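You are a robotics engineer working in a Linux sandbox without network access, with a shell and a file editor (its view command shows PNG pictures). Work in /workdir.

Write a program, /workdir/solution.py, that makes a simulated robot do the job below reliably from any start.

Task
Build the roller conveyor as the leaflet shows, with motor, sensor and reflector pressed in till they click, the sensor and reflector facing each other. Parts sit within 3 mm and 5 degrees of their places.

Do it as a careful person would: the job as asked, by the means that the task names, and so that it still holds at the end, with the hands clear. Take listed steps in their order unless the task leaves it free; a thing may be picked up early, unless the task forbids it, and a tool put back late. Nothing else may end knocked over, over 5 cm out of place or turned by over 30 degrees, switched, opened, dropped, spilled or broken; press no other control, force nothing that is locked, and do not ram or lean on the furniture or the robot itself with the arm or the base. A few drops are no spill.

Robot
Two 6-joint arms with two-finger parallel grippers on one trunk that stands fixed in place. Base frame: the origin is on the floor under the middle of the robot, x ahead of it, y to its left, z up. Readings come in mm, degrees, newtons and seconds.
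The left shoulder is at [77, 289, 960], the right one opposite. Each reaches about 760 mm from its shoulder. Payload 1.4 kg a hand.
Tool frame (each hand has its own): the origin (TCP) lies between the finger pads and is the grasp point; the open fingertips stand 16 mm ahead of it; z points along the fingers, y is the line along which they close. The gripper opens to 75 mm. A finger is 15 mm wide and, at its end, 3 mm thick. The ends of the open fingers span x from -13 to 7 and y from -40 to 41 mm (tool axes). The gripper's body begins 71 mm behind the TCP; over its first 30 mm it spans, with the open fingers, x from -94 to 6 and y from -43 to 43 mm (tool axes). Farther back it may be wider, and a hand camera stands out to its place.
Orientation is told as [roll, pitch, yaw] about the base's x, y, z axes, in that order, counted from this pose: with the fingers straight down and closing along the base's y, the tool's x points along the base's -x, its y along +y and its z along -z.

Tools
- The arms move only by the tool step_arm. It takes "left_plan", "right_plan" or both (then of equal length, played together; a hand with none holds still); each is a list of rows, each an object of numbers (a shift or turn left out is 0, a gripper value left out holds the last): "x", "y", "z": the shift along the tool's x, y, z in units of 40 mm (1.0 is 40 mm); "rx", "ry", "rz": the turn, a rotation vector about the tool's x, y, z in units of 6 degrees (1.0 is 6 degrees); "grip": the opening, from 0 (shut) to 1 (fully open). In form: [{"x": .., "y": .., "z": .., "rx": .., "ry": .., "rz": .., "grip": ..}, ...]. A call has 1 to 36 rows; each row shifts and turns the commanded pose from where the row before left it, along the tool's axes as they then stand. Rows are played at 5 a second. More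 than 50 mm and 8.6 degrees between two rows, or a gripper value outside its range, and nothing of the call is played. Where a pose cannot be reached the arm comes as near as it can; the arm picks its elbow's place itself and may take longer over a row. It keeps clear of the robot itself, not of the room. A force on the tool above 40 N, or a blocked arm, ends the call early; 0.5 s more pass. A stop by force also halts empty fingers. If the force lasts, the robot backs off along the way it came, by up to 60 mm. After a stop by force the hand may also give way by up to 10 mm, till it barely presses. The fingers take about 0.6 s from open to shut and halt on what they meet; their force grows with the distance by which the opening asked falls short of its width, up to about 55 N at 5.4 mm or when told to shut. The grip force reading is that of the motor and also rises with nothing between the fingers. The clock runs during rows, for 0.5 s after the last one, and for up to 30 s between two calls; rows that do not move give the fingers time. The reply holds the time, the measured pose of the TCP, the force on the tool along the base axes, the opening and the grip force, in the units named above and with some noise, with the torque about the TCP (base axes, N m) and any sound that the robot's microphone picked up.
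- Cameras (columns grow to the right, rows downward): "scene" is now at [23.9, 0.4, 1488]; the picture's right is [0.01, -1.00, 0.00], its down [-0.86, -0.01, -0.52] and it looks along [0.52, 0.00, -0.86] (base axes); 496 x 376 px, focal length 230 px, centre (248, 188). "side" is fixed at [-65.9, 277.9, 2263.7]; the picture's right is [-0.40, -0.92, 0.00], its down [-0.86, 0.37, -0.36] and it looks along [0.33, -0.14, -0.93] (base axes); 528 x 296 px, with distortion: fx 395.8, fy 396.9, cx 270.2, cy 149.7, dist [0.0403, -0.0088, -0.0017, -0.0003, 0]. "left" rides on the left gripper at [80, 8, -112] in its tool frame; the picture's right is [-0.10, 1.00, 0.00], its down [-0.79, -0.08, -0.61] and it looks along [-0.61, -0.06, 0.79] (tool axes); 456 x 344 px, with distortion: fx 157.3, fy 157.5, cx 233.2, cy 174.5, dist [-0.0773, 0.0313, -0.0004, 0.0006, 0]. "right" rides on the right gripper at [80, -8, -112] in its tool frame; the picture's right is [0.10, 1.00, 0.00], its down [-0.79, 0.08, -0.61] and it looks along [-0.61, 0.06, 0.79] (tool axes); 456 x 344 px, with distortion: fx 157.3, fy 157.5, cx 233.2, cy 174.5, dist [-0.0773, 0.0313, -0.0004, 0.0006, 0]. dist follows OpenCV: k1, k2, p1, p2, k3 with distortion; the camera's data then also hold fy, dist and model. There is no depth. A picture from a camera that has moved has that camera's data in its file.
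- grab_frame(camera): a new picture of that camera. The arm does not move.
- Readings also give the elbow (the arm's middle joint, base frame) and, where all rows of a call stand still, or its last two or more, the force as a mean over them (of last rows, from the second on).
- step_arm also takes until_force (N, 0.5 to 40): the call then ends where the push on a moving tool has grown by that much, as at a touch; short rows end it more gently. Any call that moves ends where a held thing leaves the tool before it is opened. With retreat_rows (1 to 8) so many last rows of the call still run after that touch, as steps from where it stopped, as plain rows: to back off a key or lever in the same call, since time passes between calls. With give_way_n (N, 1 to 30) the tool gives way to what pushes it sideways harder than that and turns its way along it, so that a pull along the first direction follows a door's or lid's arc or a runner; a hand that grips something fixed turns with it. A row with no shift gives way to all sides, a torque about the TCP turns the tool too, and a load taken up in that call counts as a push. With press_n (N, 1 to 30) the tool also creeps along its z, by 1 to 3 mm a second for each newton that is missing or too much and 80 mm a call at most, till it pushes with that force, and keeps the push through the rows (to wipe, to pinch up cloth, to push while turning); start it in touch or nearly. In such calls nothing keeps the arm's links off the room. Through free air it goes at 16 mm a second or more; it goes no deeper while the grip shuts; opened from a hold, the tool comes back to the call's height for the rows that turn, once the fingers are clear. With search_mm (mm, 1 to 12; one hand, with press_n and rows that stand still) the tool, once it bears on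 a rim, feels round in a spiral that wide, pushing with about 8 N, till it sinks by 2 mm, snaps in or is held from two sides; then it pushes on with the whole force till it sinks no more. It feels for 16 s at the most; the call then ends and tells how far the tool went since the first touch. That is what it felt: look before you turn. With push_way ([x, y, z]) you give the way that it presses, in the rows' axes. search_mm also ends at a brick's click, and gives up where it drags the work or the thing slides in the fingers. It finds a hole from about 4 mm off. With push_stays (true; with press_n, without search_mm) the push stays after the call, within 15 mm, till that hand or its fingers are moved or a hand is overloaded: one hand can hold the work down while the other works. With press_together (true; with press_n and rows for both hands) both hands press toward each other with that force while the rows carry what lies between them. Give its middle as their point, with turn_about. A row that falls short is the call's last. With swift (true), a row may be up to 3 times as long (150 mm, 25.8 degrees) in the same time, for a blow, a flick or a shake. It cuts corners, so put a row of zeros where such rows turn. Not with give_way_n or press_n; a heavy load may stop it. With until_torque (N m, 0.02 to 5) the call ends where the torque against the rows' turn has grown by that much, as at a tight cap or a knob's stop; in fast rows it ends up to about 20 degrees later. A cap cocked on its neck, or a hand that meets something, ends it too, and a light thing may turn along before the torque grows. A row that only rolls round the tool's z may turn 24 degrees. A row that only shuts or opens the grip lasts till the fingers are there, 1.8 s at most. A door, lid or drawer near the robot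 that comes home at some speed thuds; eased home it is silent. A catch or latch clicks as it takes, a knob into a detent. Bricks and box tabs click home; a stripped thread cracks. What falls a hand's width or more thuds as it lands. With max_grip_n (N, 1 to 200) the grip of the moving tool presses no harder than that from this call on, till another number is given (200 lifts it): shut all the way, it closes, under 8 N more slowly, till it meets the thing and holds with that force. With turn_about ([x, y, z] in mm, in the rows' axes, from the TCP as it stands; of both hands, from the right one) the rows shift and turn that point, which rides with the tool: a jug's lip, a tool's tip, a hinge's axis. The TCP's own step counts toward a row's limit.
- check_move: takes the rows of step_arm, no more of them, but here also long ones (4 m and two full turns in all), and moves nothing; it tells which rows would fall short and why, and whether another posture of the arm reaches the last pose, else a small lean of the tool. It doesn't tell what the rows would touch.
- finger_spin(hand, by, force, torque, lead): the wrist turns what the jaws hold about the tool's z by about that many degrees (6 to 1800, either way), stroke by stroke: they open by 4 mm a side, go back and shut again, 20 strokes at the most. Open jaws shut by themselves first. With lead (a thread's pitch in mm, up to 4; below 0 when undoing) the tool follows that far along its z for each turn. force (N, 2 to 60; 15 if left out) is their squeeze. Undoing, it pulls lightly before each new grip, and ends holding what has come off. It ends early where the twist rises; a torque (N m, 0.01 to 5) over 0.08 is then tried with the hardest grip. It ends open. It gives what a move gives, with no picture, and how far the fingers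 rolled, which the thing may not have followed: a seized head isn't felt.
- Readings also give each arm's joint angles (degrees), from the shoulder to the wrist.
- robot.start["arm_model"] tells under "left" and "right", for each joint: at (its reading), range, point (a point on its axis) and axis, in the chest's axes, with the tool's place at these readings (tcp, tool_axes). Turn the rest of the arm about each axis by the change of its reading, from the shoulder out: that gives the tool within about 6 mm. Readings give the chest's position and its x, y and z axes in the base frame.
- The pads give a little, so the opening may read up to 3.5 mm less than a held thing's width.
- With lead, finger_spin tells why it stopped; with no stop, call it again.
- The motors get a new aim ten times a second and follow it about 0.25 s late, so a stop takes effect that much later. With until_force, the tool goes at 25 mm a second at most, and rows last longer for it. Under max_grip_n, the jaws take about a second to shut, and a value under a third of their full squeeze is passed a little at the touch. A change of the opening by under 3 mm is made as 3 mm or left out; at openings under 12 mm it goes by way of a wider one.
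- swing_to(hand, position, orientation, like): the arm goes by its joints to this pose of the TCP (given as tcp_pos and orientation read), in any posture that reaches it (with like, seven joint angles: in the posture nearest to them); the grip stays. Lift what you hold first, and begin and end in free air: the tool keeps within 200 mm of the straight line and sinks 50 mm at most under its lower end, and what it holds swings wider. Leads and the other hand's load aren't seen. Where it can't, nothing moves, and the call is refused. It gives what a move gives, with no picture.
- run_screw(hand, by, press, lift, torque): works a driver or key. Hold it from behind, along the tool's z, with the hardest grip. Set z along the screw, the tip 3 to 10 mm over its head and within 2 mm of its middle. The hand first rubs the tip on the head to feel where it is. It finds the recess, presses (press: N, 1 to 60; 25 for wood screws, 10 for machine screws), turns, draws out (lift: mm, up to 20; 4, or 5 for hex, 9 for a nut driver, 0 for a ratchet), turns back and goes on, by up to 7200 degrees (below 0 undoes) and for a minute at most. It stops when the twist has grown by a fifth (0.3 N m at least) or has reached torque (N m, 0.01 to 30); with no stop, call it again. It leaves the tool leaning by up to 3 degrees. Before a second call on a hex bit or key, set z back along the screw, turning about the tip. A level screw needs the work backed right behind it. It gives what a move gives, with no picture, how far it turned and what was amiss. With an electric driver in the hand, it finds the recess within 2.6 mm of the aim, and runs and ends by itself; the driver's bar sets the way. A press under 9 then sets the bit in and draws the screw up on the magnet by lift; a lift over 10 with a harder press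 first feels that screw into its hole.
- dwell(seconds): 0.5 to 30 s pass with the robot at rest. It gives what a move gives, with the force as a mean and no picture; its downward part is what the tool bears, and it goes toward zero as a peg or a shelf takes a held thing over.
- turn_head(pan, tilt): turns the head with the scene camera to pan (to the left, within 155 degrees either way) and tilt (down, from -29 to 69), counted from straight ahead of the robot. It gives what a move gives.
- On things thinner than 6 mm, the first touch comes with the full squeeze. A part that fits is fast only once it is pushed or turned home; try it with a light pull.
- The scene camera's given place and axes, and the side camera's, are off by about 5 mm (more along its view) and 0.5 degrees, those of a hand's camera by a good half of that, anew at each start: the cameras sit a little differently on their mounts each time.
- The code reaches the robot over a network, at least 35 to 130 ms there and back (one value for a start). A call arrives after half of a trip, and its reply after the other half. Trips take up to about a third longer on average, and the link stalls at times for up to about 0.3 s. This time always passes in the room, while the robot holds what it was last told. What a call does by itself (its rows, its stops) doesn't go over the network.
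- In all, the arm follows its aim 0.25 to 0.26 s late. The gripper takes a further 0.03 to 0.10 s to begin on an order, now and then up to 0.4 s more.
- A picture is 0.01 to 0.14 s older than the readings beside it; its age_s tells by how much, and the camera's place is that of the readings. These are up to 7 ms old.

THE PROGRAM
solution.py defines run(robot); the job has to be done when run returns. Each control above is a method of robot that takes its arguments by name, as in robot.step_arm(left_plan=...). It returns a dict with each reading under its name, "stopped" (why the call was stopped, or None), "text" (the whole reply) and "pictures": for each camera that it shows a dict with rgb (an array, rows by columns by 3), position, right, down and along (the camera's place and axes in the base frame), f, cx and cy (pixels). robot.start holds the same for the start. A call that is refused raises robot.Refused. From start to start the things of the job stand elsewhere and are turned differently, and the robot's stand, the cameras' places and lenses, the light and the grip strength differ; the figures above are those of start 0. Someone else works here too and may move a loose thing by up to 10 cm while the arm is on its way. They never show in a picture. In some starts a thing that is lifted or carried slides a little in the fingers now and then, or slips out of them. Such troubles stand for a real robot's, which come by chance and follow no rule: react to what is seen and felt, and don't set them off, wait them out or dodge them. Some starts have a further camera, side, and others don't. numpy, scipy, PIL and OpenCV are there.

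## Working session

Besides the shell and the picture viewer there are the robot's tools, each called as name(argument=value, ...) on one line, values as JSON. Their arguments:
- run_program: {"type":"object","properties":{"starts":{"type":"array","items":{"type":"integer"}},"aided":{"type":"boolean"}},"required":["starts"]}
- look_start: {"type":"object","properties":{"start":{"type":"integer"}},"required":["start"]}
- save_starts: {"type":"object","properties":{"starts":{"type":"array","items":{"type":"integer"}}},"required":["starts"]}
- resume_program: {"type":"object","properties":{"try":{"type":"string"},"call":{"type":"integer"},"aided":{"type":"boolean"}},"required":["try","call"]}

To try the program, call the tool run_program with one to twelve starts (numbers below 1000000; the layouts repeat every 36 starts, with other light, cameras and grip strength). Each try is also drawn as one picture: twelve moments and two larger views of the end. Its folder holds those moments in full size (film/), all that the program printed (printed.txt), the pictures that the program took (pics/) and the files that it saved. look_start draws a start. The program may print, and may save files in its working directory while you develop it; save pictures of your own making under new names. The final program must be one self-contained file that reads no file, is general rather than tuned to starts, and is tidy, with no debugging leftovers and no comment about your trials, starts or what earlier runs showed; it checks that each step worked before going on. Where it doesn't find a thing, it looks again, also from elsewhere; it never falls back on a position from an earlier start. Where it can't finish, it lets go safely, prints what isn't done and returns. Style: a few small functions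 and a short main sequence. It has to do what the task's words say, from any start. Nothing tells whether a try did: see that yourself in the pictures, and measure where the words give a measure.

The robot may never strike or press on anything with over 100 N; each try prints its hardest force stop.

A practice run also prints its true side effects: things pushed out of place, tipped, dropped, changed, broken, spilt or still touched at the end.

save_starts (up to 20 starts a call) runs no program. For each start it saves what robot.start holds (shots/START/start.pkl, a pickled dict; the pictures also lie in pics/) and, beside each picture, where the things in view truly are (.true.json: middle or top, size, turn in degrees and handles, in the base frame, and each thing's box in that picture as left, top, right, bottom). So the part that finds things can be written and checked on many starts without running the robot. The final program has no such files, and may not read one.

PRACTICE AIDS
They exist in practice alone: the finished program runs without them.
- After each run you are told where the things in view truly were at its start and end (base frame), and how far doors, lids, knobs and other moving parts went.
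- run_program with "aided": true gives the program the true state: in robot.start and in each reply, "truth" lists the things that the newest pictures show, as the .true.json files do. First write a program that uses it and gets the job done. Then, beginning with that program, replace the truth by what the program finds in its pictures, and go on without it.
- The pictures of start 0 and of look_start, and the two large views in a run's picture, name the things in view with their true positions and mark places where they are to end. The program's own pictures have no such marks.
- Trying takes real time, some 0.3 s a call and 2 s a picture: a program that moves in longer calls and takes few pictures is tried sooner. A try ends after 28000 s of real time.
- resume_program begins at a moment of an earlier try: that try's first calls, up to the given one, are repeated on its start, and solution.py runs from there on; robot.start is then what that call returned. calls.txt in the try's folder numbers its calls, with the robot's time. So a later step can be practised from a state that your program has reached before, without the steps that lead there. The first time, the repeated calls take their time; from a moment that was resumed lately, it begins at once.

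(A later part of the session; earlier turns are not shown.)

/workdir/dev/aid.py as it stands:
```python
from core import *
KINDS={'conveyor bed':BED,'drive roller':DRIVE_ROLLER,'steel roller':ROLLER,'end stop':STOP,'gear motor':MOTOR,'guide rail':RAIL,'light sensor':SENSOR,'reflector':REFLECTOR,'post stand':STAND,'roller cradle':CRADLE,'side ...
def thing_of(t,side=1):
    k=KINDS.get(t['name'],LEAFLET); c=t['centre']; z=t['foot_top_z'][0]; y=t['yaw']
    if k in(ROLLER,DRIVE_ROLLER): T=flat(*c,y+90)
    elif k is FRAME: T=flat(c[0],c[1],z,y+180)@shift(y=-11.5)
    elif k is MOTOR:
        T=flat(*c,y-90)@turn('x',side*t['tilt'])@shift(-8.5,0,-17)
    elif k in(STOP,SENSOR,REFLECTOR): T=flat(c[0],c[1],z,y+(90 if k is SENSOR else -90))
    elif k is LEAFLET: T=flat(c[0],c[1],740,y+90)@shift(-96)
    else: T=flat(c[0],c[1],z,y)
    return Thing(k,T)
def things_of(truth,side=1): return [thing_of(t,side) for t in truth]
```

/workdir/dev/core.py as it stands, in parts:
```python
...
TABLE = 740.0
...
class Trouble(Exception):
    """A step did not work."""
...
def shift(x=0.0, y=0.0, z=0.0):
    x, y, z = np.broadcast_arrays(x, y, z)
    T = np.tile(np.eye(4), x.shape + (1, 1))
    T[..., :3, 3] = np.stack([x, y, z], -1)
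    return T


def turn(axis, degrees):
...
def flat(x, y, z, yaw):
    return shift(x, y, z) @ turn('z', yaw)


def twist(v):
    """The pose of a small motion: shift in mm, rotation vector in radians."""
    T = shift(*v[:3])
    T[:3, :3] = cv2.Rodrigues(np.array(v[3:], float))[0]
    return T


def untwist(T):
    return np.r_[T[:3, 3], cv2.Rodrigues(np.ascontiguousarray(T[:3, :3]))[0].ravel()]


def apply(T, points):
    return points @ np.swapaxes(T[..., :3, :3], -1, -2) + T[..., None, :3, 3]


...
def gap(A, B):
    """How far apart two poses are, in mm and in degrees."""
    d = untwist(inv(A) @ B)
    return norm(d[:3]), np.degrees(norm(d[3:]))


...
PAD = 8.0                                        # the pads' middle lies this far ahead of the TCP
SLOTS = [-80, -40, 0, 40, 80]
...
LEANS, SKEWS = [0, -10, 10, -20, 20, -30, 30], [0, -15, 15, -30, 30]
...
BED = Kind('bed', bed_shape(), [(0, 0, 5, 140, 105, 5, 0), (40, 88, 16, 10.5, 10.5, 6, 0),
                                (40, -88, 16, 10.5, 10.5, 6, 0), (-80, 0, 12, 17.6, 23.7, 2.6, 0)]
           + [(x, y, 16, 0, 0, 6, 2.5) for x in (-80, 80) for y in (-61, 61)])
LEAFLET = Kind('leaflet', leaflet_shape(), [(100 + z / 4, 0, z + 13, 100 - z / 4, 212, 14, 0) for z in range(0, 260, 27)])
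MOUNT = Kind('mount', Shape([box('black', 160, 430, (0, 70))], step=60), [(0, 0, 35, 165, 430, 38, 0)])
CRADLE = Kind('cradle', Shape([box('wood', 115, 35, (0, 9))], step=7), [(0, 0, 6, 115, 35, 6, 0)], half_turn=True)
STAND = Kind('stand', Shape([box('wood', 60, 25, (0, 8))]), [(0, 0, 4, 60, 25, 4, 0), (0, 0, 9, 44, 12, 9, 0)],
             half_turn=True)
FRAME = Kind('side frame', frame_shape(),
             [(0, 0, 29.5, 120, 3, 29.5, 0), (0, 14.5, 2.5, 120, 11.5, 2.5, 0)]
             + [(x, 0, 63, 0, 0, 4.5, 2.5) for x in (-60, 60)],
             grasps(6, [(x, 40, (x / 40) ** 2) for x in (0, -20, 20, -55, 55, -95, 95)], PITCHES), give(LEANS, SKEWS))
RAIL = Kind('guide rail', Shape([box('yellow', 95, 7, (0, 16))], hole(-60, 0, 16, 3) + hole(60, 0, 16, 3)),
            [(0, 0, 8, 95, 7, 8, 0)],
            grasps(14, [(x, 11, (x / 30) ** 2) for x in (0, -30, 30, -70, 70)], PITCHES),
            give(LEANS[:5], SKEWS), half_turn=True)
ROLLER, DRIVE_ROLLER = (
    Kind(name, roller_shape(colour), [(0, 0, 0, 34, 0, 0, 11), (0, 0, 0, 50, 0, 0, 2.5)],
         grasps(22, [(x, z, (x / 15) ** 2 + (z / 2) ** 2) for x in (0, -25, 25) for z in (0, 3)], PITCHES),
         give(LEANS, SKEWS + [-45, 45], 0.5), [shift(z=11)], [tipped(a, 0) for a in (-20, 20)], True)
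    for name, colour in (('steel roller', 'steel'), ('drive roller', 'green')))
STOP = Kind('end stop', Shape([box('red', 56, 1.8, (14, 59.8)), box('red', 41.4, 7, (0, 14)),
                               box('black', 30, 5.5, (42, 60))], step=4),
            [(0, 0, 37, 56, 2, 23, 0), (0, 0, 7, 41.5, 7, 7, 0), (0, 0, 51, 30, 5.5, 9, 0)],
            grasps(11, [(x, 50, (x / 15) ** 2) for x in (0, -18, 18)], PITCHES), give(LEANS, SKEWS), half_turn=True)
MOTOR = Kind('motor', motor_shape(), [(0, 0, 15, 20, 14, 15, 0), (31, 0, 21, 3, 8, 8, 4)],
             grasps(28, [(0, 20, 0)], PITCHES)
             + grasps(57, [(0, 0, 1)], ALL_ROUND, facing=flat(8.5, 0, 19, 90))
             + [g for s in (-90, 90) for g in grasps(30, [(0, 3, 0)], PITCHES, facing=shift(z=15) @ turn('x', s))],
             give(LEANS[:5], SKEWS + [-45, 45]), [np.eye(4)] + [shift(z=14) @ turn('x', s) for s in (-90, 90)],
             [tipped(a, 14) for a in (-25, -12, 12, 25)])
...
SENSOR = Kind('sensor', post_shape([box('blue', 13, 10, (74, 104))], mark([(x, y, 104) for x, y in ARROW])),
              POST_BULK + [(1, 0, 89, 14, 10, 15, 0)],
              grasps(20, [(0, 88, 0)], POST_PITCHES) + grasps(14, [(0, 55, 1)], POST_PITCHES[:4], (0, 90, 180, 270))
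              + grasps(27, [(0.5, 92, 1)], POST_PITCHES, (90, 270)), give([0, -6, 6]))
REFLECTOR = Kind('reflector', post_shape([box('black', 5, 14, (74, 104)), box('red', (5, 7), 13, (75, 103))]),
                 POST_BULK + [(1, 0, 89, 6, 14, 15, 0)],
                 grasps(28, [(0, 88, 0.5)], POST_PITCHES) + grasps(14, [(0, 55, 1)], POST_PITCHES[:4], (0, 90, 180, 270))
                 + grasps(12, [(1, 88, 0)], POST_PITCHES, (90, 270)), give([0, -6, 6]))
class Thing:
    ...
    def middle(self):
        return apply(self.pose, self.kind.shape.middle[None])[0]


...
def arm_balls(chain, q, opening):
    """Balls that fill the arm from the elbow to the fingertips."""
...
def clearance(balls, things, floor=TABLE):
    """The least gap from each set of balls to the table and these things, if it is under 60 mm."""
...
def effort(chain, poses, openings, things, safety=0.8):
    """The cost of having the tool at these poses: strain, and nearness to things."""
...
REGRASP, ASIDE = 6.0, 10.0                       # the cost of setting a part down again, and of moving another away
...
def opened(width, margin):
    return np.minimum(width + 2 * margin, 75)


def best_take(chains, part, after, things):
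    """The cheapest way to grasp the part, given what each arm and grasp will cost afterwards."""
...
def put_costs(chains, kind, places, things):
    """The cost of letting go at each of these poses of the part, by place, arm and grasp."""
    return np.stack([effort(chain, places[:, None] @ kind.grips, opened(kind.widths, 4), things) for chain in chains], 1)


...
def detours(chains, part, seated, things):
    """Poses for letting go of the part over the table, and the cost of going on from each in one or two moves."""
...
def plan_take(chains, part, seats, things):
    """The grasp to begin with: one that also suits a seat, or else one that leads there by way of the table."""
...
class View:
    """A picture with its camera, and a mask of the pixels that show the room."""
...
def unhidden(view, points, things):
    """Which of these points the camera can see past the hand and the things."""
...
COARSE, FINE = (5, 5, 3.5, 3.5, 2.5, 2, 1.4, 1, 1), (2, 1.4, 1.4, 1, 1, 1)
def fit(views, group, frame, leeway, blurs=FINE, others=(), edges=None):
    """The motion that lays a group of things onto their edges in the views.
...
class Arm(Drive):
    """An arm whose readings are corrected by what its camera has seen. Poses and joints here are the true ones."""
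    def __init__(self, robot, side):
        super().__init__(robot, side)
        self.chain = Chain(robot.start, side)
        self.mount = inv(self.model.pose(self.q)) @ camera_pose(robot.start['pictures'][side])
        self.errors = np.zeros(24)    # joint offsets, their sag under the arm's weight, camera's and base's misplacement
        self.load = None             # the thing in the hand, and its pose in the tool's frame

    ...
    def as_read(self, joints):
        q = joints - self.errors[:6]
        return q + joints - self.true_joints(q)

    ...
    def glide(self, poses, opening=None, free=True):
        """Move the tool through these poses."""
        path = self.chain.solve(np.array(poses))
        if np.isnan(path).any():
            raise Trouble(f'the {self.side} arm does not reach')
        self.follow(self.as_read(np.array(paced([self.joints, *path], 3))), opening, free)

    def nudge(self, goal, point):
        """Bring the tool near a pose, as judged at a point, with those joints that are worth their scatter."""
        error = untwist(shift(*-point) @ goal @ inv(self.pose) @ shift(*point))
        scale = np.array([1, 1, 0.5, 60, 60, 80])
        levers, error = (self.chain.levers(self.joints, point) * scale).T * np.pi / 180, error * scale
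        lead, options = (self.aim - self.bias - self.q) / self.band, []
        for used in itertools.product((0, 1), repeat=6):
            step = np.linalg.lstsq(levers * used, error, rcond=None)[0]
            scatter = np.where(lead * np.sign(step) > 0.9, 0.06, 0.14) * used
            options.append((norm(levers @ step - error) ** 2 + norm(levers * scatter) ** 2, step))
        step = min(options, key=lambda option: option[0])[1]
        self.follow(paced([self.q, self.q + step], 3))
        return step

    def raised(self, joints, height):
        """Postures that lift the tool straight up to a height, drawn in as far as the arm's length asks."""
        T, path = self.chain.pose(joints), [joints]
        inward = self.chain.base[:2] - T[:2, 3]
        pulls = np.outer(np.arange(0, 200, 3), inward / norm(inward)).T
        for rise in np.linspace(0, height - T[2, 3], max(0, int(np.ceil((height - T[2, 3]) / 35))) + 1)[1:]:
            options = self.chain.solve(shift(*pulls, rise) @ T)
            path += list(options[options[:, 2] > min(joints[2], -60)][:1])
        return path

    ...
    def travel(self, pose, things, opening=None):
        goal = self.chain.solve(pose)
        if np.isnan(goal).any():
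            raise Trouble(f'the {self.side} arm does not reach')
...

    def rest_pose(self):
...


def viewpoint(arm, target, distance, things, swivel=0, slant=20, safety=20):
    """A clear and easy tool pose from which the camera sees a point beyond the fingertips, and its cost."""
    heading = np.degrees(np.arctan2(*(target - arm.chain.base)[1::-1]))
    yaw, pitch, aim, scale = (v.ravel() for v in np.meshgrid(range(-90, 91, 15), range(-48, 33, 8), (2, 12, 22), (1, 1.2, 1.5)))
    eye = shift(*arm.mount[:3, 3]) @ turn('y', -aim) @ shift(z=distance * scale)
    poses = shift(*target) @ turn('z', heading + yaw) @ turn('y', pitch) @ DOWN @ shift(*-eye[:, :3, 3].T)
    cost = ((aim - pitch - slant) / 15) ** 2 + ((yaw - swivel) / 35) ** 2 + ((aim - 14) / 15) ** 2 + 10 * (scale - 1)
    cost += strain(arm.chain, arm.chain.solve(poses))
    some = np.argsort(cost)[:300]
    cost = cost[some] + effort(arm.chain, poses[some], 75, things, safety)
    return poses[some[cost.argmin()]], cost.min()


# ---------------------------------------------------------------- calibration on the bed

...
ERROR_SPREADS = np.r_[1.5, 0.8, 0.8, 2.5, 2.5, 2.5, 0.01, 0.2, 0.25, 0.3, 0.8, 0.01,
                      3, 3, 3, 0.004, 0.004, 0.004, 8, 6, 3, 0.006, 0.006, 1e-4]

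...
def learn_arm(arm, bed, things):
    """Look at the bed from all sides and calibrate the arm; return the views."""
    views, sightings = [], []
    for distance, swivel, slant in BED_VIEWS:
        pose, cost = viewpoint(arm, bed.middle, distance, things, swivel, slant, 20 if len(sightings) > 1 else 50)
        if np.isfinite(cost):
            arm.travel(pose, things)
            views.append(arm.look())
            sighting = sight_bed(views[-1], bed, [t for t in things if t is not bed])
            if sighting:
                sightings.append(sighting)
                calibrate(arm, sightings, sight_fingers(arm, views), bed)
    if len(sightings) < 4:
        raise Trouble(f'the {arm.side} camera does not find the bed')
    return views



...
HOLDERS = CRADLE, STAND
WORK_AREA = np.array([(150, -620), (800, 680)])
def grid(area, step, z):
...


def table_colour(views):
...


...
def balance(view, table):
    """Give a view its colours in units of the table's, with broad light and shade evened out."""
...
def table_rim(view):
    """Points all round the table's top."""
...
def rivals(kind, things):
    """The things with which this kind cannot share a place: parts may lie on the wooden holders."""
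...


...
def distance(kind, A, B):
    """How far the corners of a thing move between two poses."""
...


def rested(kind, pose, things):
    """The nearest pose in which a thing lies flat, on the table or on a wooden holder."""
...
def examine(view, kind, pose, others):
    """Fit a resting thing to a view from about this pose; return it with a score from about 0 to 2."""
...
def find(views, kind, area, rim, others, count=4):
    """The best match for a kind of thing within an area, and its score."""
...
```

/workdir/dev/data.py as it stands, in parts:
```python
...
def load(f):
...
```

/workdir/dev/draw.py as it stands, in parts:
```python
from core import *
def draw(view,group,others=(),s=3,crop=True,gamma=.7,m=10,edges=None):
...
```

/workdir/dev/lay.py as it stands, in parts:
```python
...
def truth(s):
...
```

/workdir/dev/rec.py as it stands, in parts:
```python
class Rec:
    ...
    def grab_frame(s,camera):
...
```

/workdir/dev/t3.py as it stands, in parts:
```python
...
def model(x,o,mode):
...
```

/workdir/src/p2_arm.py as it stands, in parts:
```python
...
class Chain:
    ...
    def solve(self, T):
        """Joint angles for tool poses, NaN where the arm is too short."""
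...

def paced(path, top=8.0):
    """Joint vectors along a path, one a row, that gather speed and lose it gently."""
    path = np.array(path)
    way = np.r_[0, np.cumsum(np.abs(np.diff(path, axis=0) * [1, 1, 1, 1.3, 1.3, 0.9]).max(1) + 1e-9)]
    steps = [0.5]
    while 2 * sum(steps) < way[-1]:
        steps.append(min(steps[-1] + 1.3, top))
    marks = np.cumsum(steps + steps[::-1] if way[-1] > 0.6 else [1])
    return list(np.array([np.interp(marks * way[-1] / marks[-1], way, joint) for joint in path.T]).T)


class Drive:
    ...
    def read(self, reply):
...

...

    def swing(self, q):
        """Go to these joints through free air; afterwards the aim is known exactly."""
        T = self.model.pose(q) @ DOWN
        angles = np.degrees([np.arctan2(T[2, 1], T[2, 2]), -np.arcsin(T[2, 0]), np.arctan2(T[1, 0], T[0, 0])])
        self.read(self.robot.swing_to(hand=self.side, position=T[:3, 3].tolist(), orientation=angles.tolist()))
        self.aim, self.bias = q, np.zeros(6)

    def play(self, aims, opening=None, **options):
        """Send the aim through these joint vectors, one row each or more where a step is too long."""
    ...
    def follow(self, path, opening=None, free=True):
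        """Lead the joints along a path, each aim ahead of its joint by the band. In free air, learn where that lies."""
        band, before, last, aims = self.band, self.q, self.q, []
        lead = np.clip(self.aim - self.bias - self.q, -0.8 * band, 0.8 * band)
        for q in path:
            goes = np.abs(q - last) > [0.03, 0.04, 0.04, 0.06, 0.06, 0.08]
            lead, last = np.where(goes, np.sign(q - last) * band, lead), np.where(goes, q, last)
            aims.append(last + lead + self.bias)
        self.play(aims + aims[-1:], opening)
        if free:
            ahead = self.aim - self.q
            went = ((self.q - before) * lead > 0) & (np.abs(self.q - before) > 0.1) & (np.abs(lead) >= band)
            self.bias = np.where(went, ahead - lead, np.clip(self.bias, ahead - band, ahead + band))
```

```bash
cd /workdir/dev; export OMP_NUM_THREADS=1 OPENBLAS_NUM_THREADS=1
python - <<'E'
p='/workdir/src/p2_arm.py'; s=open(p).read()
s=s.replace("-0.8 * band, 0.8 * band)","-0.5 * band, 0.5 * band)")
s=s.replace("self.bias = np.where(went, ahead - lead, np.clip(self.bias, ahead - band, ahead + band))",
 "self.bias = np.clip(self.bias + 0.4 * went * (ahead - lead - self.bias), ahead - 1.4 * band, ahead + 1.4 * band)")
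s=s.replace('''    def swing(self, q):''','''    def grip(self, opening):
        self.play([self.aim] * 2, opening)

    def relax(self):
        """Stop pushing."""
        self.play(np.linspace(self.aim, self.q + self.bias, 3)[1:])

    def push(self, force, point):
        """Press straight down at a point, by aiming each joint beyond its place as far as its spring asks."""
        bend = np.degrees(self.model.levers(self.q, point)[:, 2] * -force / STIFFNESS)
        self.play(np.linspace(self.aim, self.q + self.bias + bend + np.clip(bend, -self.band, self.band), 6)[[1, 2, 3, 4, 5, 5]])

    def swing(self, q):''')
s=s.replace('''def paced(''','''STIFFNESS = np.array([80, 80, 80, 10, 10, 10]) * 1000.0      # N mm per radian


def paced(''')
open(p,'w').write(s)

p='/workdir/src/p6_hand.py'; s=open(p).read()
a=s.index('    def nudge('); b=s.index('    def raised(')
s=s[:a]+'''    def miss(self, goal, point):
        """The twist, about a point, that is still wanting to a pose."""
        return untwist(shift(*-point) @ goal @ inv(self.pose) @ shift(*point))

    def nudge(self, goal, point, arms=(60, 60, 80), free=True):
        """Bring the tool near a pose, as judged at a point, with those joints that are worth their scatter."""
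        scale = np.array([1, 1, 0.5, *arms])
        levers, miss = (self.chain.levers(self.joints, point) * scale).T * np.pi / 180, self.miss(goal, point) * scale
        options = []
        for used in np.array(list(itertools.product((0, 1), repeat=6))[1:]):
            step = np.linalg.lstsq(levers * used, miss, rcond=None)[0]
            options.append((norm(levers @ step - miss) ** 2 + norm(levers * used * 0.1) ** 2, step))
        self.follow(paced([self.q, self.q + min(options, key=lambda option: option[0])[1]], 3), free=free)

    def settle(self, goal, point, within, arms=(60, 60, 80), tries=5):
        """Nudge the tool till it is near enough to a pose."""
        for _ in range(tries):
            if norm(self.miss(goal, point) * [1, 1, 0.5, *np.multiply(arms, 0.7)]) > within:
                self.nudge(goal, point, arms)

    def rise(self, height, opening=None):
        path = self.raised(self.joints, self.pose[2, 3] + height)
        self.follow(self.as_read(np.array(paced(path, 3))), opening)

'''+s[b:]
s=s.replace('''    cost = cost[some] + effort(arm.chain, poses[some], 75, things, safety)
''','''    cost = cost[some] + effort(arm.chain, poses[some], 75, things, safety)
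    sight = np.linspace(target, (poses[some] @ arm.mount)[:, :3, 3], 16, axis=1)[:, 2:]
    tall = [t for t in things if norm(t.middle - target) > 1]
    cost += np.clip(20 - clearance(np.dstack([sight, np.zeros(sight.shape[:2])]), tall, 0), 0, 25) / 3
''')
s=s.replace("        self.load = None ","        self.table = None            # the table's colour to this camera\n        self.load = None ")
s=s.replace("    return views\n","    arm.table = table_colour(views)\n").replace("calibrate the arm; return the views.","calibrate the arm.")
s=s.replace("3, 3, 3, 0.004, 0.004, 0.004, 8, 6, 3,","3, 3, 3, 0.004, 0.004, 0.004, 11, 9, 3,")
s=s.replace("slant=20, safety=20)","slant=20, safety=25)")
open(p,'w').write(s)
E
cat > ../src/p8_cell.py <<'E'

# ---------------------------------------------------------------- keeping track of the table

STOCK = {BED: 1, LEAFLET: 1, RAIL: 2, CRADLE: 1, STAND: 1, STOP: 1, SENSOR: 1, REFLECTOR: 1, FRAME: 2, ROLLER: 4,
         DRIVE_ROLLER: 1, MOTOR: 1}


class Cell:
    """The arms, and all that is known to lie on the table."""

    def __init__(self, robot):
        self.robot, self.rim = robot, None
        self.arms = [Arm(robot, side) for side in ('left', 'right')]
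        self.things = [Thing(MOUNT, shift(z=820))]

    @property
    def chains(self):
        return [arm.chain for arm in self.arms]

    @property
    def bed(self):
        return next(t for t in self.things if t.kind is BED)

    @property
    def assembly(self):
        return [t for t in self.things if t.kind is BED or t.fitted]

    def besides(self, *things):
        return [t for t in self.things if t not in things]

    def lacking(self):
        return [kind for kind, count in STOCK.items() if sum(t.kind is kind for t in self.things) < count]

    def use(self, arm=None):
        """Park every arm but this one."""
        for other in self.arms:
            if other is not arm and gap(other.pose, other.rest_pose())[0] > 40:
                other.travel(other.rest_pose(), self.things)
        return arm

    def look(self, arm):
        view = arm.look()
        balance(view, arm.table)
        return view

    def look_at(self, arm, target, distance, swivel=0):
        """A view of a point, or None if the arm has no way to get one."""
        pose, cost = viewpoint(arm, target, distance, self.things, swivel)
        if np.isfinite(cost):
            self.use(arm).travel(pose, self.things, 75)
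            return self.look(arm)

    def overview(self, pan=0):
        self.use()
        self.robot.turn_head(pan=pan, tilt=60)
        view = View(self.robot.grab_frame(camera='scene')['pictures']['scene'])
        balance(view, table_colour([view]))
        self.rim = table_rim(view) if self.rim is None else self.rim
        return view

    def gather(self, views, demands):
        """Add the lacking things that the views show, the clearest first."""
        for demand, kind in itertools.product(demands, STOCK):
            while kind in self.lacking():
                thing, score = find(views, kind, WORK_AREA, self.rim, self.things)
                note('find', kind.name, demand, score, thing.middle, truth=thing)  #dbg
                if score < demand:
                    break
                self.things.append(thing)

    def blind_spots(self, views):
        """Points over the free table, the one that the views have shown least first."""
        points = grid(WORK_AREA + [(40, 80), (-60, -80)], 15, TABLE + 15).reshape(-1, 3)
        points = points[clearance(np.c_[points, np.zeros(len(points))][:, None], rivals(ROLLER, self.things), 0) > 10]
        seen = sum(unhidden(v, points, self.things) * (v.f[0] / norm(points - v.pose[:3, 3], axis=1)) ** 2 for v in views)
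        near = np.exp(-(norm(points[:, None, :2] - points[None, :, :2], axis=2) / 30) ** 2)
        return points[np.argsort(-near @ (1 / (seen + 0.03)))]

    def complete(self):
        """Search the table, from ever new viewpoints, till no thing is lacking."""
        if not self.lacking():
            return
        views, tried = [self.overview()], []
        self.gather(views, (0.8, 0.65))
        while self.lacking() and len(tried) < 16:
            spot = next(p for p in self.blind_spots(views) if all(norm(p - other) > 90 for other in tried))
            tried.append(spot)
            view = self.look_at(self.arms[int(spot[1] < 0)], spot, 290, (0, 45, -45)[len(tried) % 3])
            note('spot', spot, view is not None)  #dbg
            if view:
                views.append(view)
                self.gather([views[0], view], (0.7, 0.55))
        if set(self.lacking()) - set(HOLDERS):
            raise Trouble('not found: ' + ', '.join(kind.name for kind in self.lacking()))

    def refresh(self, view, part):
        """Measure a part and its neighbours anew. Those that have gone are looked for nearby, else count as lacking."""
        def nearness(thing):
            return norm(thing.middle - part.middle) - thing.kind.shape.radius

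        for thing in sorted(self.besides(*self.assembly), key=lambda t: t is not part):
            kind, others = thing.kind, self.besides(thing)
            shown = unhidden(view, apply(thing.pose, kind.shape.points[::4]), others).mean()
            if thing is not part and (kind in (MOUNT, LEAFLET) or nearness(thing) > 130 or shown < 0.7):
                continue
            found, score = examine(view, kind, thing.pose, others)
            if thing is part:
                twins = [examine(view, kind, found.pose @ twin, others) for twin in kind.twins]
                note('twins', score, [t[1] for t in twins])  #dbg
                found, score = max([(found, score)] + twins, key=lambda f: f[1])
            if score < 0.6:
                area = thing.middle[:2] + np.array([[-130], [130]])
                found, score = max((found, score), find([view], kind, area, self.rim, others), key=lambda f: f[1])
            note('refresh', kind.name, shown, score, distance(kind, thing.pose, found.pose), truth=found)  #dbg
            if score > 0.4:
                thing.pose = found.pose
            else:
                self.things.remove(thing)


def get_to_know(cell):
    """Find the things from above, calibrate both arms on the bed, and search for what is still lacking."""
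    for arm in cell.arms:
        arm.swing(arm.model.solve(arm.rest_pose()))
    for pan in (0, 15, -15):
        if set(cell.lacking()) & {BED, LEAFLET, SENSOR, REFLECTOR}:
            cell.gather([cell.overview(pan)], (0.8, 0.65))
    if set(cell.lacking()) & {BED, LEAFLET}:
        raise Trouble('the bed and the leaflet are not both in sight')
    for arm in cell.arms:
        learn_arm(cell.use(arm), cell.bed, cell.things)
    cell.complete()

E
cat > ../src/p9_work.py <<'E'

# ---------------------------------------------------------------- handling the parts

Step = namedtuple('Step', 'kind seat entry play clicks')     # entry: how far above its seat a part begins to go in
STEPS = ([Step(MOTOR, flat(-80, 0, 10, 90), 4.6, 0.7, True)]
         + [Step(FRAME, flat(0, y, 10, yaw), 14, 0.9, False) for y, yaw in ((46, 0), (-46, 180))]
         + [Step(ROLLER if x > -80 else DRIVE_ROLLER, flat(x, 0, 55.2, 90), 16, 1.2, False) for x in SLOTS]
         + [Step(RAIL, flat(0, y, 68.8, 0), 11, 0.7, False) for y in (46, -46)]
         + [Step(STOP, flat(106, 0, 38.7, 90), 30, 0.8, False),
            Step(SENSOR, flat(40, -88, 10, 90), 12.2, 0.45, True), Step(REFLECTOR, flat(40, 88, 10, -90), 12.2, 0.45, True)])


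def seats_of(cell, step):
    """The poses in which a part is at home. Those that rest on the frames follow the frames' play."""
    seat = cell.bed.pose @ step.seat
    carriers = [t for t in cell.assembly if t.kind is FRAME and step.seat[2, 3] > 10 and gap(t.seat, seat)[0] < 100
                and abs((inv(t.seat) @ seat)[1, 3]) < 50]
    if carriers:
        seat = seat @ twist(np.mean([untwist(inv(seat) @ t.pose @ inv(t.seat) @ seat) for t in carriers], 0) * [1, 1, 0, 0, 0, 1])
    rolls = LEANS if step.kind in (ROLLER, DRIVE_ROLLER) else [0]
    return np.array([seat @ turn('z', 180 * half) @ turn('x', roll) for half in {0, step.kind.half_turn} for roll in rolls])


def hover_over(arm, tool, least, opening, things):
    """Travel to the lowest pose over this one that leaves room all round."""
    path = np.array(arm.raised(arm.chain.solve(shift(z=least) @ tool), tool[2, 3] + 160))
    room = clearance(arm_balls(arm.chain, path, np.full(len(path), opening)), things)
    if np.isnan(path).any():
        raise Trouble(f'the {arm.side} arm does not reach')
    arm.travel(arm.chain.pose(path[np.minimum(room, 12).argmax()]), things, None if arm.load else opening)


def choose(cell, step):
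    """Take a close look at the handiest part for a step, and plan how to grasp it."""
    seats = seats_of(cell, step)
    seated = put_costs(cell.chains, step.kind, seats, cell.things).min(0)
    parts = [t for t in cell.things if t.kind is step.kind and not t.fitted]
    takes = [best_take(cell.chains, t, np.minimum(seated, REGRASP + 3), cell.besides(t)) for t in parts]
    part, take = min(zip(parts, takes), key=lambda pair: pair[1].cost)
    for arm in cell.arms[::-1] if take.arm else cell.arms:
        view = cell.look_at(arm, part.middle, 170 + part.kind.shape.radius / 2)
        if view:
            cell.refresh(view, part)
            break
    if set(cell.lacking()) - set(HOLDERS):
        raise Trouble('something has been moved')
    take = plan_take(cell.chains, part, seats, cell.besides(part))
    note('take', part.kind.name, take.cost, take.arm, take.grasp, take.opening)  #dbg
    if take.tool is None:
        raise Trouble(f'no way to grasp the {part.kind.name}')
    return part, take


def pick(cell, part, take):
    """Close in on a part, looking as the hand comes down, then grasp and lift it."""
    arm, kind, planned = cell.use(cell.arms[take.arm]), part.kind, inv(part.pose) @ take.tool
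    hover_over(arm, take.tool, 55, take.opening, cell.things)
    for height in (32, 0, None):
        view = cell.look(arm)
        found = fit([view], [part], shift(*part.middle), (4, 4, 3, 1, 1, 4), COARSE[2:], cell.besides(part))
        note('close', height, found.quality, found.size, untwist(shift(*-part.middle) @ found.motion @ shift(*part.middle)))  #dbg
        if found.quality < 0.3:
            raise Trouble(f'the {kind.name} is not where it was')
        part.pose = found.motion @ part.pose
        tool = part.pose @ planned
        if height is not None:
            arm.glide(shift(z=np.linspace(arm.pose[2, 3] - tool[2, 3], height, 4)[1:]) @ tool)
        arm.settle(shift(z=height or 0) @ tool, tool[:3, 3], 2 if height is None else 1.6, (30, 30, 30))
    arm.grip(0)
    note('gripped', arm.width, kind.widths[take.grasp], arm.miss(tool, tool[:3, 3]))  #dbg
    if not -5 < arm.width - kind.widths[take.grasp] < 2:
        raise Trouble(f'the {kind.name} is not in the fingers as it should be')
    cell.things.remove(part)
    arm.load = part, twist(untwist(inv(arm.pose) @ tool) * [1, 0, 1, 0, 1, 0]) @ inv(kind.grips[take.grasp])
    arm.rise(45)
    sight_load(arm, cell.look(arm), (3, 0.6, 3, 1, 6, 1))
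    return arm


def sight_load(arm, view, leeway=(1, 0.3, 1, 0.4, 2, 0.4), others=()):
    """Measure how the part sits in the fingers."""
    part, grip = arm.load
    part.pose = arm.pose @ grip
    found = fit([view], [part], arm.pose @ shift(z=PAD), leeway, COARSE[2:] + FINE[-1:], others)
    note('load', found.quality, found.size, untwist(inv(arm.pose) @ found.motion @ arm.pose), arm.width, view=(view, [Thing(part.kind, found.motion @ part.pose)]))  #dbg
    if found.quality < 0.3:
        raise Trouble(f'the {part.kind.name} does not show in the fingers')
    part.pose = found.motion @ part.pose
    arm.load = part, inv(arm.pose) @ part.pose


def let_go(cell, arm):
    part, arm.load = arm.load[0], None
    cell.things.append(part)
    arm.relax()
    arm.grip(opened(arm.width + 1.5, 4))
    arm.rise(50)


def set_down(cell, arm, place):
    """Lower the held part onto the table till it touches, and let go."""
    part = arm.load[0]
    hover_over(arm, place @ inv(arm.load[1]), 35, arm.width, cell.things)
    sight_load(arm, cell.look(arm))
    tool = place @ inv(arm.load[1])
    arm.glide(shift(z=np.linspace(arm.pose[2, 3] - tool[2, 3], 6, 4)[1:]) @ tool)
    arm.settle(shift(z=5) @ tool, tool[:3, 3], 2)
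    for depth in (2, 6, 10):
        arm.glide([shift(z=-depth) @ tool], free=False)
        note('down', depth, arm.miss(tool, tool[:3, 3]))  #dbg
        if arm.pose[2, 3] > tool[2, 3] - depth + 3:
            break
    part.pose = rested(part.kind, place, [])
    let_go(cell, arm)


def sight_seat(cell, arm, seat):
    """The tool pose that puts the held part on its seat, from one picture of both."""
    view, assembly = cell.look(arm), cell.assembly
    sight_load(arm, view, others=assembly)
    found = fit([view], assembly, seat, (3, 3, 3, 1, 1, 1), COARSE[2:] + FINE[-1:], [arm.load[0], *cell.besides(*assembly)])
    note('bed', found.quality, found.size, untwist(inv(seat) @ found.motion @ seat), view=(view, [arm.load[0]] + [Thing(t.kind, found.motion @ t.pose) for t in assembly]))  #dbg
    if found.quality < 0.35:
        raise Trouble('the bed is not where it was')
    return found.motion @ seat @ inv(arm.load[1])


def insert(cell, arm, step, seat):
    """Lower the held part into its seat. Where it lands on a rim, lift it and try again a little aside."""
    part = arm.load[0]
    levers = np.maximum(np.abs(apply(seat, part.kind.shape.corners) - seat[:3, 3]).max(0) * 0.6, 25)[[2, 2, 0]]
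    levers = (30, 30, max(25, 0.65 * part.kind.shape.corners[:, 0].max()))
    hover_over(arm, seat @ inv(arm.load[1]), step.entry + 25, arm.width, cell.things)
    tool = sight_seat(cell, arm, seat)
    arm.glide(shift(z=np.linspace(arm.pose[2, 3] - tool[2, 3], step.entry + 9, 4)[1:]) @ tool)
    for attempt in range(14):
        for height in (6, 2.5) if attempt == 0 else (2.5,):
            aside = apply(turn('z', 137 * attempt), np.array([[0.3 * np.sqrt(max(attempt - 2, 0)), 0, 0]]))[0]
            tool = shift(*aside) @ sight_seat(cell, arm, seat)
            point = (arm.pose @ arm.load[1])[:3, 3]
            arm.settle(shift(z=step.entry + height) @ tool, point, step.play + 0.1 * height, levers)
        note('aimed', attempt, arm.miss(shift(z=step.entry) @ tool, point))  #dbg
        arm.glide([shift(z=step.entry - 5) @ tool], free=False)
        note('lowered', arm.miss(shift(z=step.entry) @ tool, point))  #dbg
        if arm.pose[2, 3] - tool[2, 3] < step.entry - 2.2:
            arm.glide([shift(z=-4) @ tool], free=False)
            note('home', arm.miss(tool, point))  #dbg
            if arm.pose[2, 3] - tool[2, 3] < 1.5 + 2 * step.clicks:
                return
        arm.glide([shift(z=step.entry + 3) @ tool], free=False)
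    raise Trouble(f'the {part.kind.name} does not go in')


def press_home(arm):
    """Press on the held part, harder and harder, till it clicks."""
    for force in (10, 18, 25, 32):
        arm.push(force, (arm.pose @ arm.load[1])[:3, 3])
        note('press', force, arm.pose[2, 3], arm.reply[arm.side + '_force'], arm.reply['text'][-150:])  #dbg
        if 'click' in arm.reply['text']:
            return
    raise Trouble(f'the {arm.load[0].kind.name} does not click')


def check(cell, arm, part, seat):
    """Measure a part against the bed, and count it as fitted if it is at home."""
    view, assembly = cell.look(arm), cell.assembly
    view.pose = inv(fit([view], assembly, seat, (3, 3, 3, 1, 1, 1), COARSE[2:], cell.besides(*assembly)).motion) @ view.pose
    part.pose = seat
    found = fit([view], [part], seat, (1.5, 1.5, 1.5, 1, 1, 1), COARSE[2:], cell.besides(part))
    part.pose, part.seat = found.motion @ seat, seat
    part.fitted = found.quality > 0.35 and distance(part.kind, part.pose, seat) < 3
    note('check', part.fitted, found.quality, found.size, untwist(inv(seat) @ part.pose), view=(view, [part] + assembly))  #dbg


def deliver(cell, arm, step):
    """Take the held part to its seat, or to a place on the table from which a better grasp leads there."""
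    part, seats = arm.load[0], seats_of(cell, step)
    tool, opening = inv(arm.load[1]), opened(arm.width, 4)
    direct = effort(arm.chain, seats @ tool, opening, cell.things, 0)
    if direct.min() > REGRASP:
        seated = put_costs(cell.chains, part.kind, seats, cell.things).min(0)
        places, onward, _ = detours(cell.chains, part, seated, cell.things)
        indirect = onward + effort(arm.chain, places @ tool, opening, cell.things, 0)
        note('detour', direct.min(), indirect.min())  #dbg
        if indirect.min() < direct.min():
            return set_down(cell, arm, places[indirect.argmin()])
    if np.isinf(direct.min()):
        raise Trouble(f'no way to put the {part.kind.name} down')
    insert(cell, arm, step, seats[direct.argmin()])
    if step.clicks:
        press_home(arm)
    let_go(cell, arm)
    check(cell, arm, part, seats[direct.argmin()])


def recover(cell):
    """After a mishap: get the hands up, and keep in them only what is really there."""
    for arm in cell.arms:
        if arm.pose[2, 3] < TABLE + 130:
            arm.relax()
            if not arm.load and arm.width < 70:
                arm.grip(opened(arm.width, 5))
            arm.rise(60)
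        if arm.load and arm.width < 1.5:
            arm.load = None


def install(cell, step):
    goal = len(cell.assembly) + 1
    for _ in range(10):
        try:
            arm = next((arm for arm in cell.arms if arm.load), None)
            if not arm:
                cell.complete()
                arm = pick(cell, *choose(cell, step))
            deliver(cell, arm, step)
        except Trouble as trouble:
            print('trying again:', trouble)
            note('TROUBLE', trouble)  #dbg
            recover(cell)
        if len(cell.assembly) == goal:
            return
    raise Trouble(f'the {step.kind.name} is not in its place')


def run(robot):
    cell = Cell(robot)
    try:
        get_to_know(cell)
        for step in STEPS:
            install(cell, step)
        print('the conveyor is built')
    except Trouble as trouble:
        print('not finished:', trouble)
    cell.use()
E
cat > build.py <<'E'
import glob,sys
src=''.join(open(f).read() for f in sorted(glob.glob('/workdir/src/p*.py')))
open('/workdir/dev/core.py','w').write(src+'\n\ndef note(*a,**k): pass\n')
open('/workdir/dev/final.py','w').write(''.join(l for l in src.splitlines(True) if not l.rstrip().endswith('#dbg')))
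E
cat > harness.py <<'E'
import os; os.environ['OMP_NUM_THREADS']=os.environ['OPENBLAS_NUM_THREADS']='1'
import pickle,time,core,traceback,copyreg
from aid import *
from draw import draw
from PIL import Image
KN={k.name:k for k in vars(core).values() if isinstance(k,Kind)}
def kind_named(n): return KN[n]
copyreg.pickle(Kind,lambda k:(kind_named,(k.name,)))
class Rec:
    def __init__(s,r,n=0): s.r=r; s.start=r.start; s.Refused=r.Refused; s.n=n; s.t=0; s.truth=[]; s.pic=None
    def __reduce__(s): return (str,('robot',))
    def __getattr__(s,k):
        def f(**a):
            r=getattr(s.r,k)(**a); s.n+=1; s.t=r.get('time_s',s.t)
            if k=='grab_frame': s.truth=r.get('truth') or []
            x=r['text']
            if r['stopped'] or 'sound' in x.lower() or 'click' in x or 'thud' in x: core.note('EVENT',k,r['stopped'],[l for l in x.splitlines() if not l.startswith(('left_','right_','chest','head','time'))])
            return r
        return f
def fmt(a):
    if isinstance(a,np.ndarray):
        if a.shape==(6,): a=np.r_[a[:3],np.degrees(a[3:])]
        return '['+' '.join(f'{v:.1f}' for v in a.ravel())+']'
    if isinstance(a,(float,np.floating)): return f'{a:.2f}'
    if isinstance(a,list): return '['+' '.join(map(fmt,a))+']'
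    return str(a)
def setup(robot,n=0):
    R=Rec(robot,n); f=open('notes.txt','w'); os.makedirs('ov',exist_ok=True); os.makedirs('dump',exist_ok=True)
    def note(*a,truth=None,view=None,dump=None):
        s=' '.join(map(fmt,a))
        if truth is not None:
            C=[t for t in things_of(R.truth) if t.kind is truth.kind]
            if C: s+=' off '+fmt(min((truth.middle-t.middle for t in C),key=norm))
        if view is not None:
            try: Image.fromarray(draw(view[0],view[1],s=2,crop=False)[::-1,::-1]).save(f'ov/{R.n:04d}_{a[0]}.jpg',quality=88)
            except Exception as e: s+=f' (draw {e})'
            v=copy.copy(view[0]); v.light=v.tones=None; v.rgb=None
            pickle.dump((v,view[1],dump,R.truth),open(f'dump/{R.n:04d}_{a[0]}.pkl','wb'))
        print(R.n,f'{R.t:.0f}s',s,file=f,flush=True)
    core.note=note; return R
def job(robot,resume=None,upto=13):
    if resume:
        cell,first,n=pickle.load(open(resume,'rb')); R=setup(robot,n); cell.robot=R
        for a in cell.arms: a.robot=R
    else: R=setup(robot); cell=Cell(R); first=-1
    try:
        for i in range(first,upto):
            if i<0: get_to_know(cell); continue
            pickle.dump((cell,i,R.n),open(f'step{i}.pkl','wb')); core.note('STEP',i,STEPS[i].kind.name)
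            install(cell,STEPS[i])
        print('built',round(time.process_time()))
    except Trouble as t: print('not finished:',t)
    cell.use()
E
python build.py; python -c "import harness"
cat > ../solution.py <<'E'
import sys; sys.path.insert(0,'/workdir/dev')
from harness import job
def run(robot): job(robot,upto=3)
E
```

```text
(no output)
```

run_program(starts=[0,24,14], aided=true)

```text
start 0: the program ran to its end; ended at 524 s after 216 calls; force stops 6, the hardest at 59 N; side effects: conv motor is still touched; picture: runs/017_start0/film.png
truly, at the start (base frame, mm): conveyor bed middle [445.0, -1.0, 752.0], turned -85.0 degrees; side frame middle [452.0, 310.0, 775.0], turned -82.0 degrees; guide rail middle [287.0, 340.0, 748.0], turned 55.0 degrees; side frame middle [644.0, 374.0, 775.0], turned 116.0 degrees; guide rail middle [385.0, 346.0, 748.0], turned -90.0 degrees; drive roller middle [475.0, -486.0, 751.0], turned 98.0 degrees; steel roller middle [258.0, -290.0, 751.0], turned -180.0 degrees; steel roller middle [286.0, -128.0, 751.0], turned 167.0 degrees; steel roller middle [373.0, -249.0, 759.0], turned -90.0 degrees; steel roller middle [571.0, -265.0, 751.0], turned 166.0 degrees; end stop middle [385.0, -441.0, 770.0], turned -96.0 degrees; gear motor middle [641.0, -377.0, 754.0], turned -37.0 degrees; light sensor middle [493.0, -261.0, 800.0], turned -83.0 degrees; reflector middle [500.0, -325.0, 800.0], turned -83.0 degrees; roller cradle middle [373.0, -292.0, 746.0], turned -90.0 degrees; post stand middle [496.0, -293.0, 749.0], turned -83.0 degrees
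truly, at the end (base frame, mm): conveyor bed middle [445.0, -1.0, 752.0], turned -85.0 degrees; side frame middle [452.0, 310.0, 775.0], turned -82.0 degrees; guide rail middle [287.0, 340.0, 748.0], turned 55.0 degrees; side frame middle [644.0, 374.0, 775.0], turned 116.0 degrees; guide rail middle [385.0, 346.0, 748.0], turned -90.0 degrees; drive roller middle [475.0, -486.0, 751.0], turned 98.0 degrees; steel roller middle [235.0, -290.0, 751.0], turned 0.0 degrees; steel roller middle [286.0, -128.0, 751.0], turned 167.0 degrees; steel roller middle [373.0, -249.0, 759.0], turned -90.0 degrees; steel roller middle [571.0, -265.0, 751.0], turned 166.0 degrees; end stop middle [385.0, -441.0, 770.0], turned -96.0 degrees; gear motor middle [-36.0, 112.0, 873.0], turned -14.0 degrees; light sensor middle [502.0, -192.0, 751.0], turned 48.0 degrees; reflector middle [500.0, -326.0, 800.0], turned -83.0 degrees
trying again: the right arm was stopped: stopped in row 4 (right hand): the force on the tool passed its limit at 49 N (the readings are from after the stop); the commanded pose is now the measured one
trying again: the right arm was stopped: stopped in row 8 (right hand): the arm was blocked; the commanded pose is now the measured one
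trying again: something has been moved
trying again: the right arm was stopped: stopped in row 8 (right hand): the force on the tool passed its limit at 44 N (the readings are from after the stop) (hand on the robot's body); the commanded pose is now the measured one
trying again: the right arm was stopped: stopped in row 10 (right hand): the arm was blocked; the commanded pose is now the measured one
trying again: the right arm was stopped: stopped in row 16 (right hand): the force on the tool passed its limit at 43 N (the readings are from after the stop) (hand on the robot's body); the commanded pose is now the measured one
trying again: the right arm was stopped: stopped in row 8 (right hand): the force on the tool passed its limit at 59 N (the readings are from after the stop); the commanded pose is now the measured one
trying again: the right arm was stopped: stopped in row 7 (right hand): the force on the tool passed its limit at 40 N (the readings are from after the stop); the commanded pose is now the measured one
trying again: the right arm was stopped: stopped in row 5 (right hand): the force on the tool passed its limit at 40 N (the readings are from after the stop); the commanded pose is now the measured one
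not finished: the motor is not in its place

start 24: the program ran to its end; ended at 197 s after 93 calls; force stops 0; side effects: conv motor is still touched; picture: runs/017_start24/film.png
truly, at the start (base frame, mm): conveyor bed middle [517.0, 199.0, 752.0], turned -86.0 degrees; side frame middle [445.0, 500.0, 775.0], turned -100.0 degrees; guide rail middle [340.0, 426.0, 748.0], turned 76.0 degrees; side frame middle [624.0, 504.0, 775.0], turned 20.0 degrees; guide rail middle [327.0, 223.0, 748.0], turned -74.0 degrees; drive roller middle [328.0, 46.0, 751.0], turned 177.0 degrees; steel roller middle [391.0, -260.0, 759.0], turned -80.0 degrees; steel roller middle [710.0, -179.0, 751.0], turned -77.0 degrees; steel roller middle [466.0, -135.0, 751.0], turned 176.0 degrees; steel roller middle [284.0, 56.0, 751.0], turned -3.0 degrees; end stop middle [625.0, -266.0, 770.0], turned -74.0 degrees; gear motor middle [591.0, 16.0, 757.0], turned -84.0 degrees; light sensor middle [539.0, -123.0, 800.0], turned -93.0 degrees; reflector middle [535.0, -188.0, 800.0], turned -93.0 degrees; roller cradle middle [376.0, -172.0, 746.0], turned -80.0 degrees; post stand middle [537.0, -156.0, 749.0], turned -93.0 degrees
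truly, at the end (base frame, mm): conveyor bed middle [299.0, 562.0, 996.0], turned -32.0 degrees; side frame middle [445.0, 500.0, 775.0], turned -100.0 degrees; guide rail middle [340.0, 426.0, 748.0], turned 76.0 degrees; side frame middle [624.0, 504.0, 775.0], turned 20.0 degrees; guide rail middle [327.0, 223.0, 748.0], turned -74.0 degrees; drive roller middle [328.0, 46.0, 751.0], turned 177.0 degrees; steel roller middle [391.0, -260.0, 759.0], turned -80.0 degrees; steel roller middle [710.0, -179.0, 751.0], turned -77.0 degrees; steel roller middle [466.0, -135.0, 751.0], turned 176.0 degrees; steel roller middle [284.0, 56.0, 751.0], turned -3.0 degrees; end stop middle [625.0, -266.0, 770.0], turned -74.0 degrees; gear motor middle [246.0, 610.0, 1035.0], turned -33.0 degrees; light sensor middle [539.0, -123.0, 800.0], turned -93.0 degrees; reflector middle [535.0, -188.0, 800.0], turned -93.0 degrees
trying again: the left arm was stopped: stopped in row 6 (left hand): the arm was blocked; the commanded pose is now the measured one
trying again: the bed is not where it was
trying again: the bed is not where it was
trying again: the bed is not where it was
not finished: the left arm was stopped: stopped in row 2 (left hand): the arm was blocked; the commanded pose is now the measured one

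start 14: the program ran to its end; ended at 544 s after 342 calls; force stops 0; side effects: conv motor is still touched; picture: runs/017_start14/film.png
truly, at the start (base frame, mm): conveyor bed middle [515.0, 98.0, 752.0], turned -92.0 degrees; side frame middle [455.0, 451.0, 775.0], turned -108.0 degrees; guide rail middle [359.0, 254.0, 748.0], turned -91.0 degrees; side frame middle [725.0, 411.0, 775.0], turned -17.0 degrees; guide rail middle [296.0, 242.0, 748.0], turned 84.0 degrees; drive roller middle [292.0, -74.0, 751.0], turned 158.0 degrees; steel roller middle [396.0, -413.0, 751.0], turned -56.0 degrees; steel roller middle [327.0, 57.0, 751.0], turned -13.0 degrees; steel roller middle [420.0, -146.0, 759.0], turned -79.0 degrees; steel roller middle [312.0, -194.0, 751.0], turned 24.0 degrees; end stop middle [608.0, -381.0, 770.0], turned -77.0 degrees; gear motor middle [726.0, -323.0, 754.0], turned -48.0 degrees; light sensor middle [546.0, -202.0, 800.0], turned -90.0 degrees; reflector middle [546.0, -267.0, 800.0], turned -90.0 degrees; roller cradle middle [428.0, -188.0, 746.0], turned -79.0 degrees; post stand middle [546.0, -234.0, 749.0], turned -90.0 degrees
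truly, at the end (base frame, mm): conveyor bed middle [514.0, 98.0, 752.0], turned -92.0 degrees; side frame middle [455.0, 451.0, 775.0], turned -108.0 degrees; guide rail middle [359.0, 254.0, 748.0], turned -91.0 degrees; side frame middle [725.0, 411.0, 775.0], turned -17.0 degrees; guide rail middle [296.0, 242.0, 748.0], turned 84.0 degrees; drive roller middle [292.0, -74.0, 751.0], turned 158.0 degrees; steel roller middle [396.0, -413.0, 751.0], turned -56.0 degrees; steel roller middle [327.0, 57.0, 751.0], turned -13.0 degrees; steel roller middle [420.0, -146.0, 759.0], turned -79.0 degrees; steel roller middle [312.0, -194.0, 751.0], turned 24.0 degrees; end stop middle [608.0, -381.0, 770.0], turned -77.0 degrees; gear motor middle [231.0, 576.0, 1029.0], turned -32.0 degrees; light sensor middle [546.0, -202.0, 800.0], turned -90.0 degrees; reflector middle [546.0, -267.0, 800.0], turned -90.0 degrees
trying again: something has been moved
trying again: the left arm was stopped: stopped in row 6 (left hand): the arm was blocked; the commanded pose is now the measured one
trying again: the motor does not go in
trying again: the left arm was stopped: stopped in row 6 (left hand): the arm was blocked; the commanded pose is now the measured one
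trying again: the left arm was stopped: stopped in row 6 (left hand): the arm was blocked; the commanded pose is now the measured one
trying again: the left arm was stopped: stopped in row 6 (left hand): the arm was blocked (hand on something outside); the commanded pose is now the measured one
trying again: the left arm was stopped: stopped in row 6 (left hand): the arm was blocked (hand on something outside); the commanded pose is now the measured one
not finished: the motor is not in its place
```

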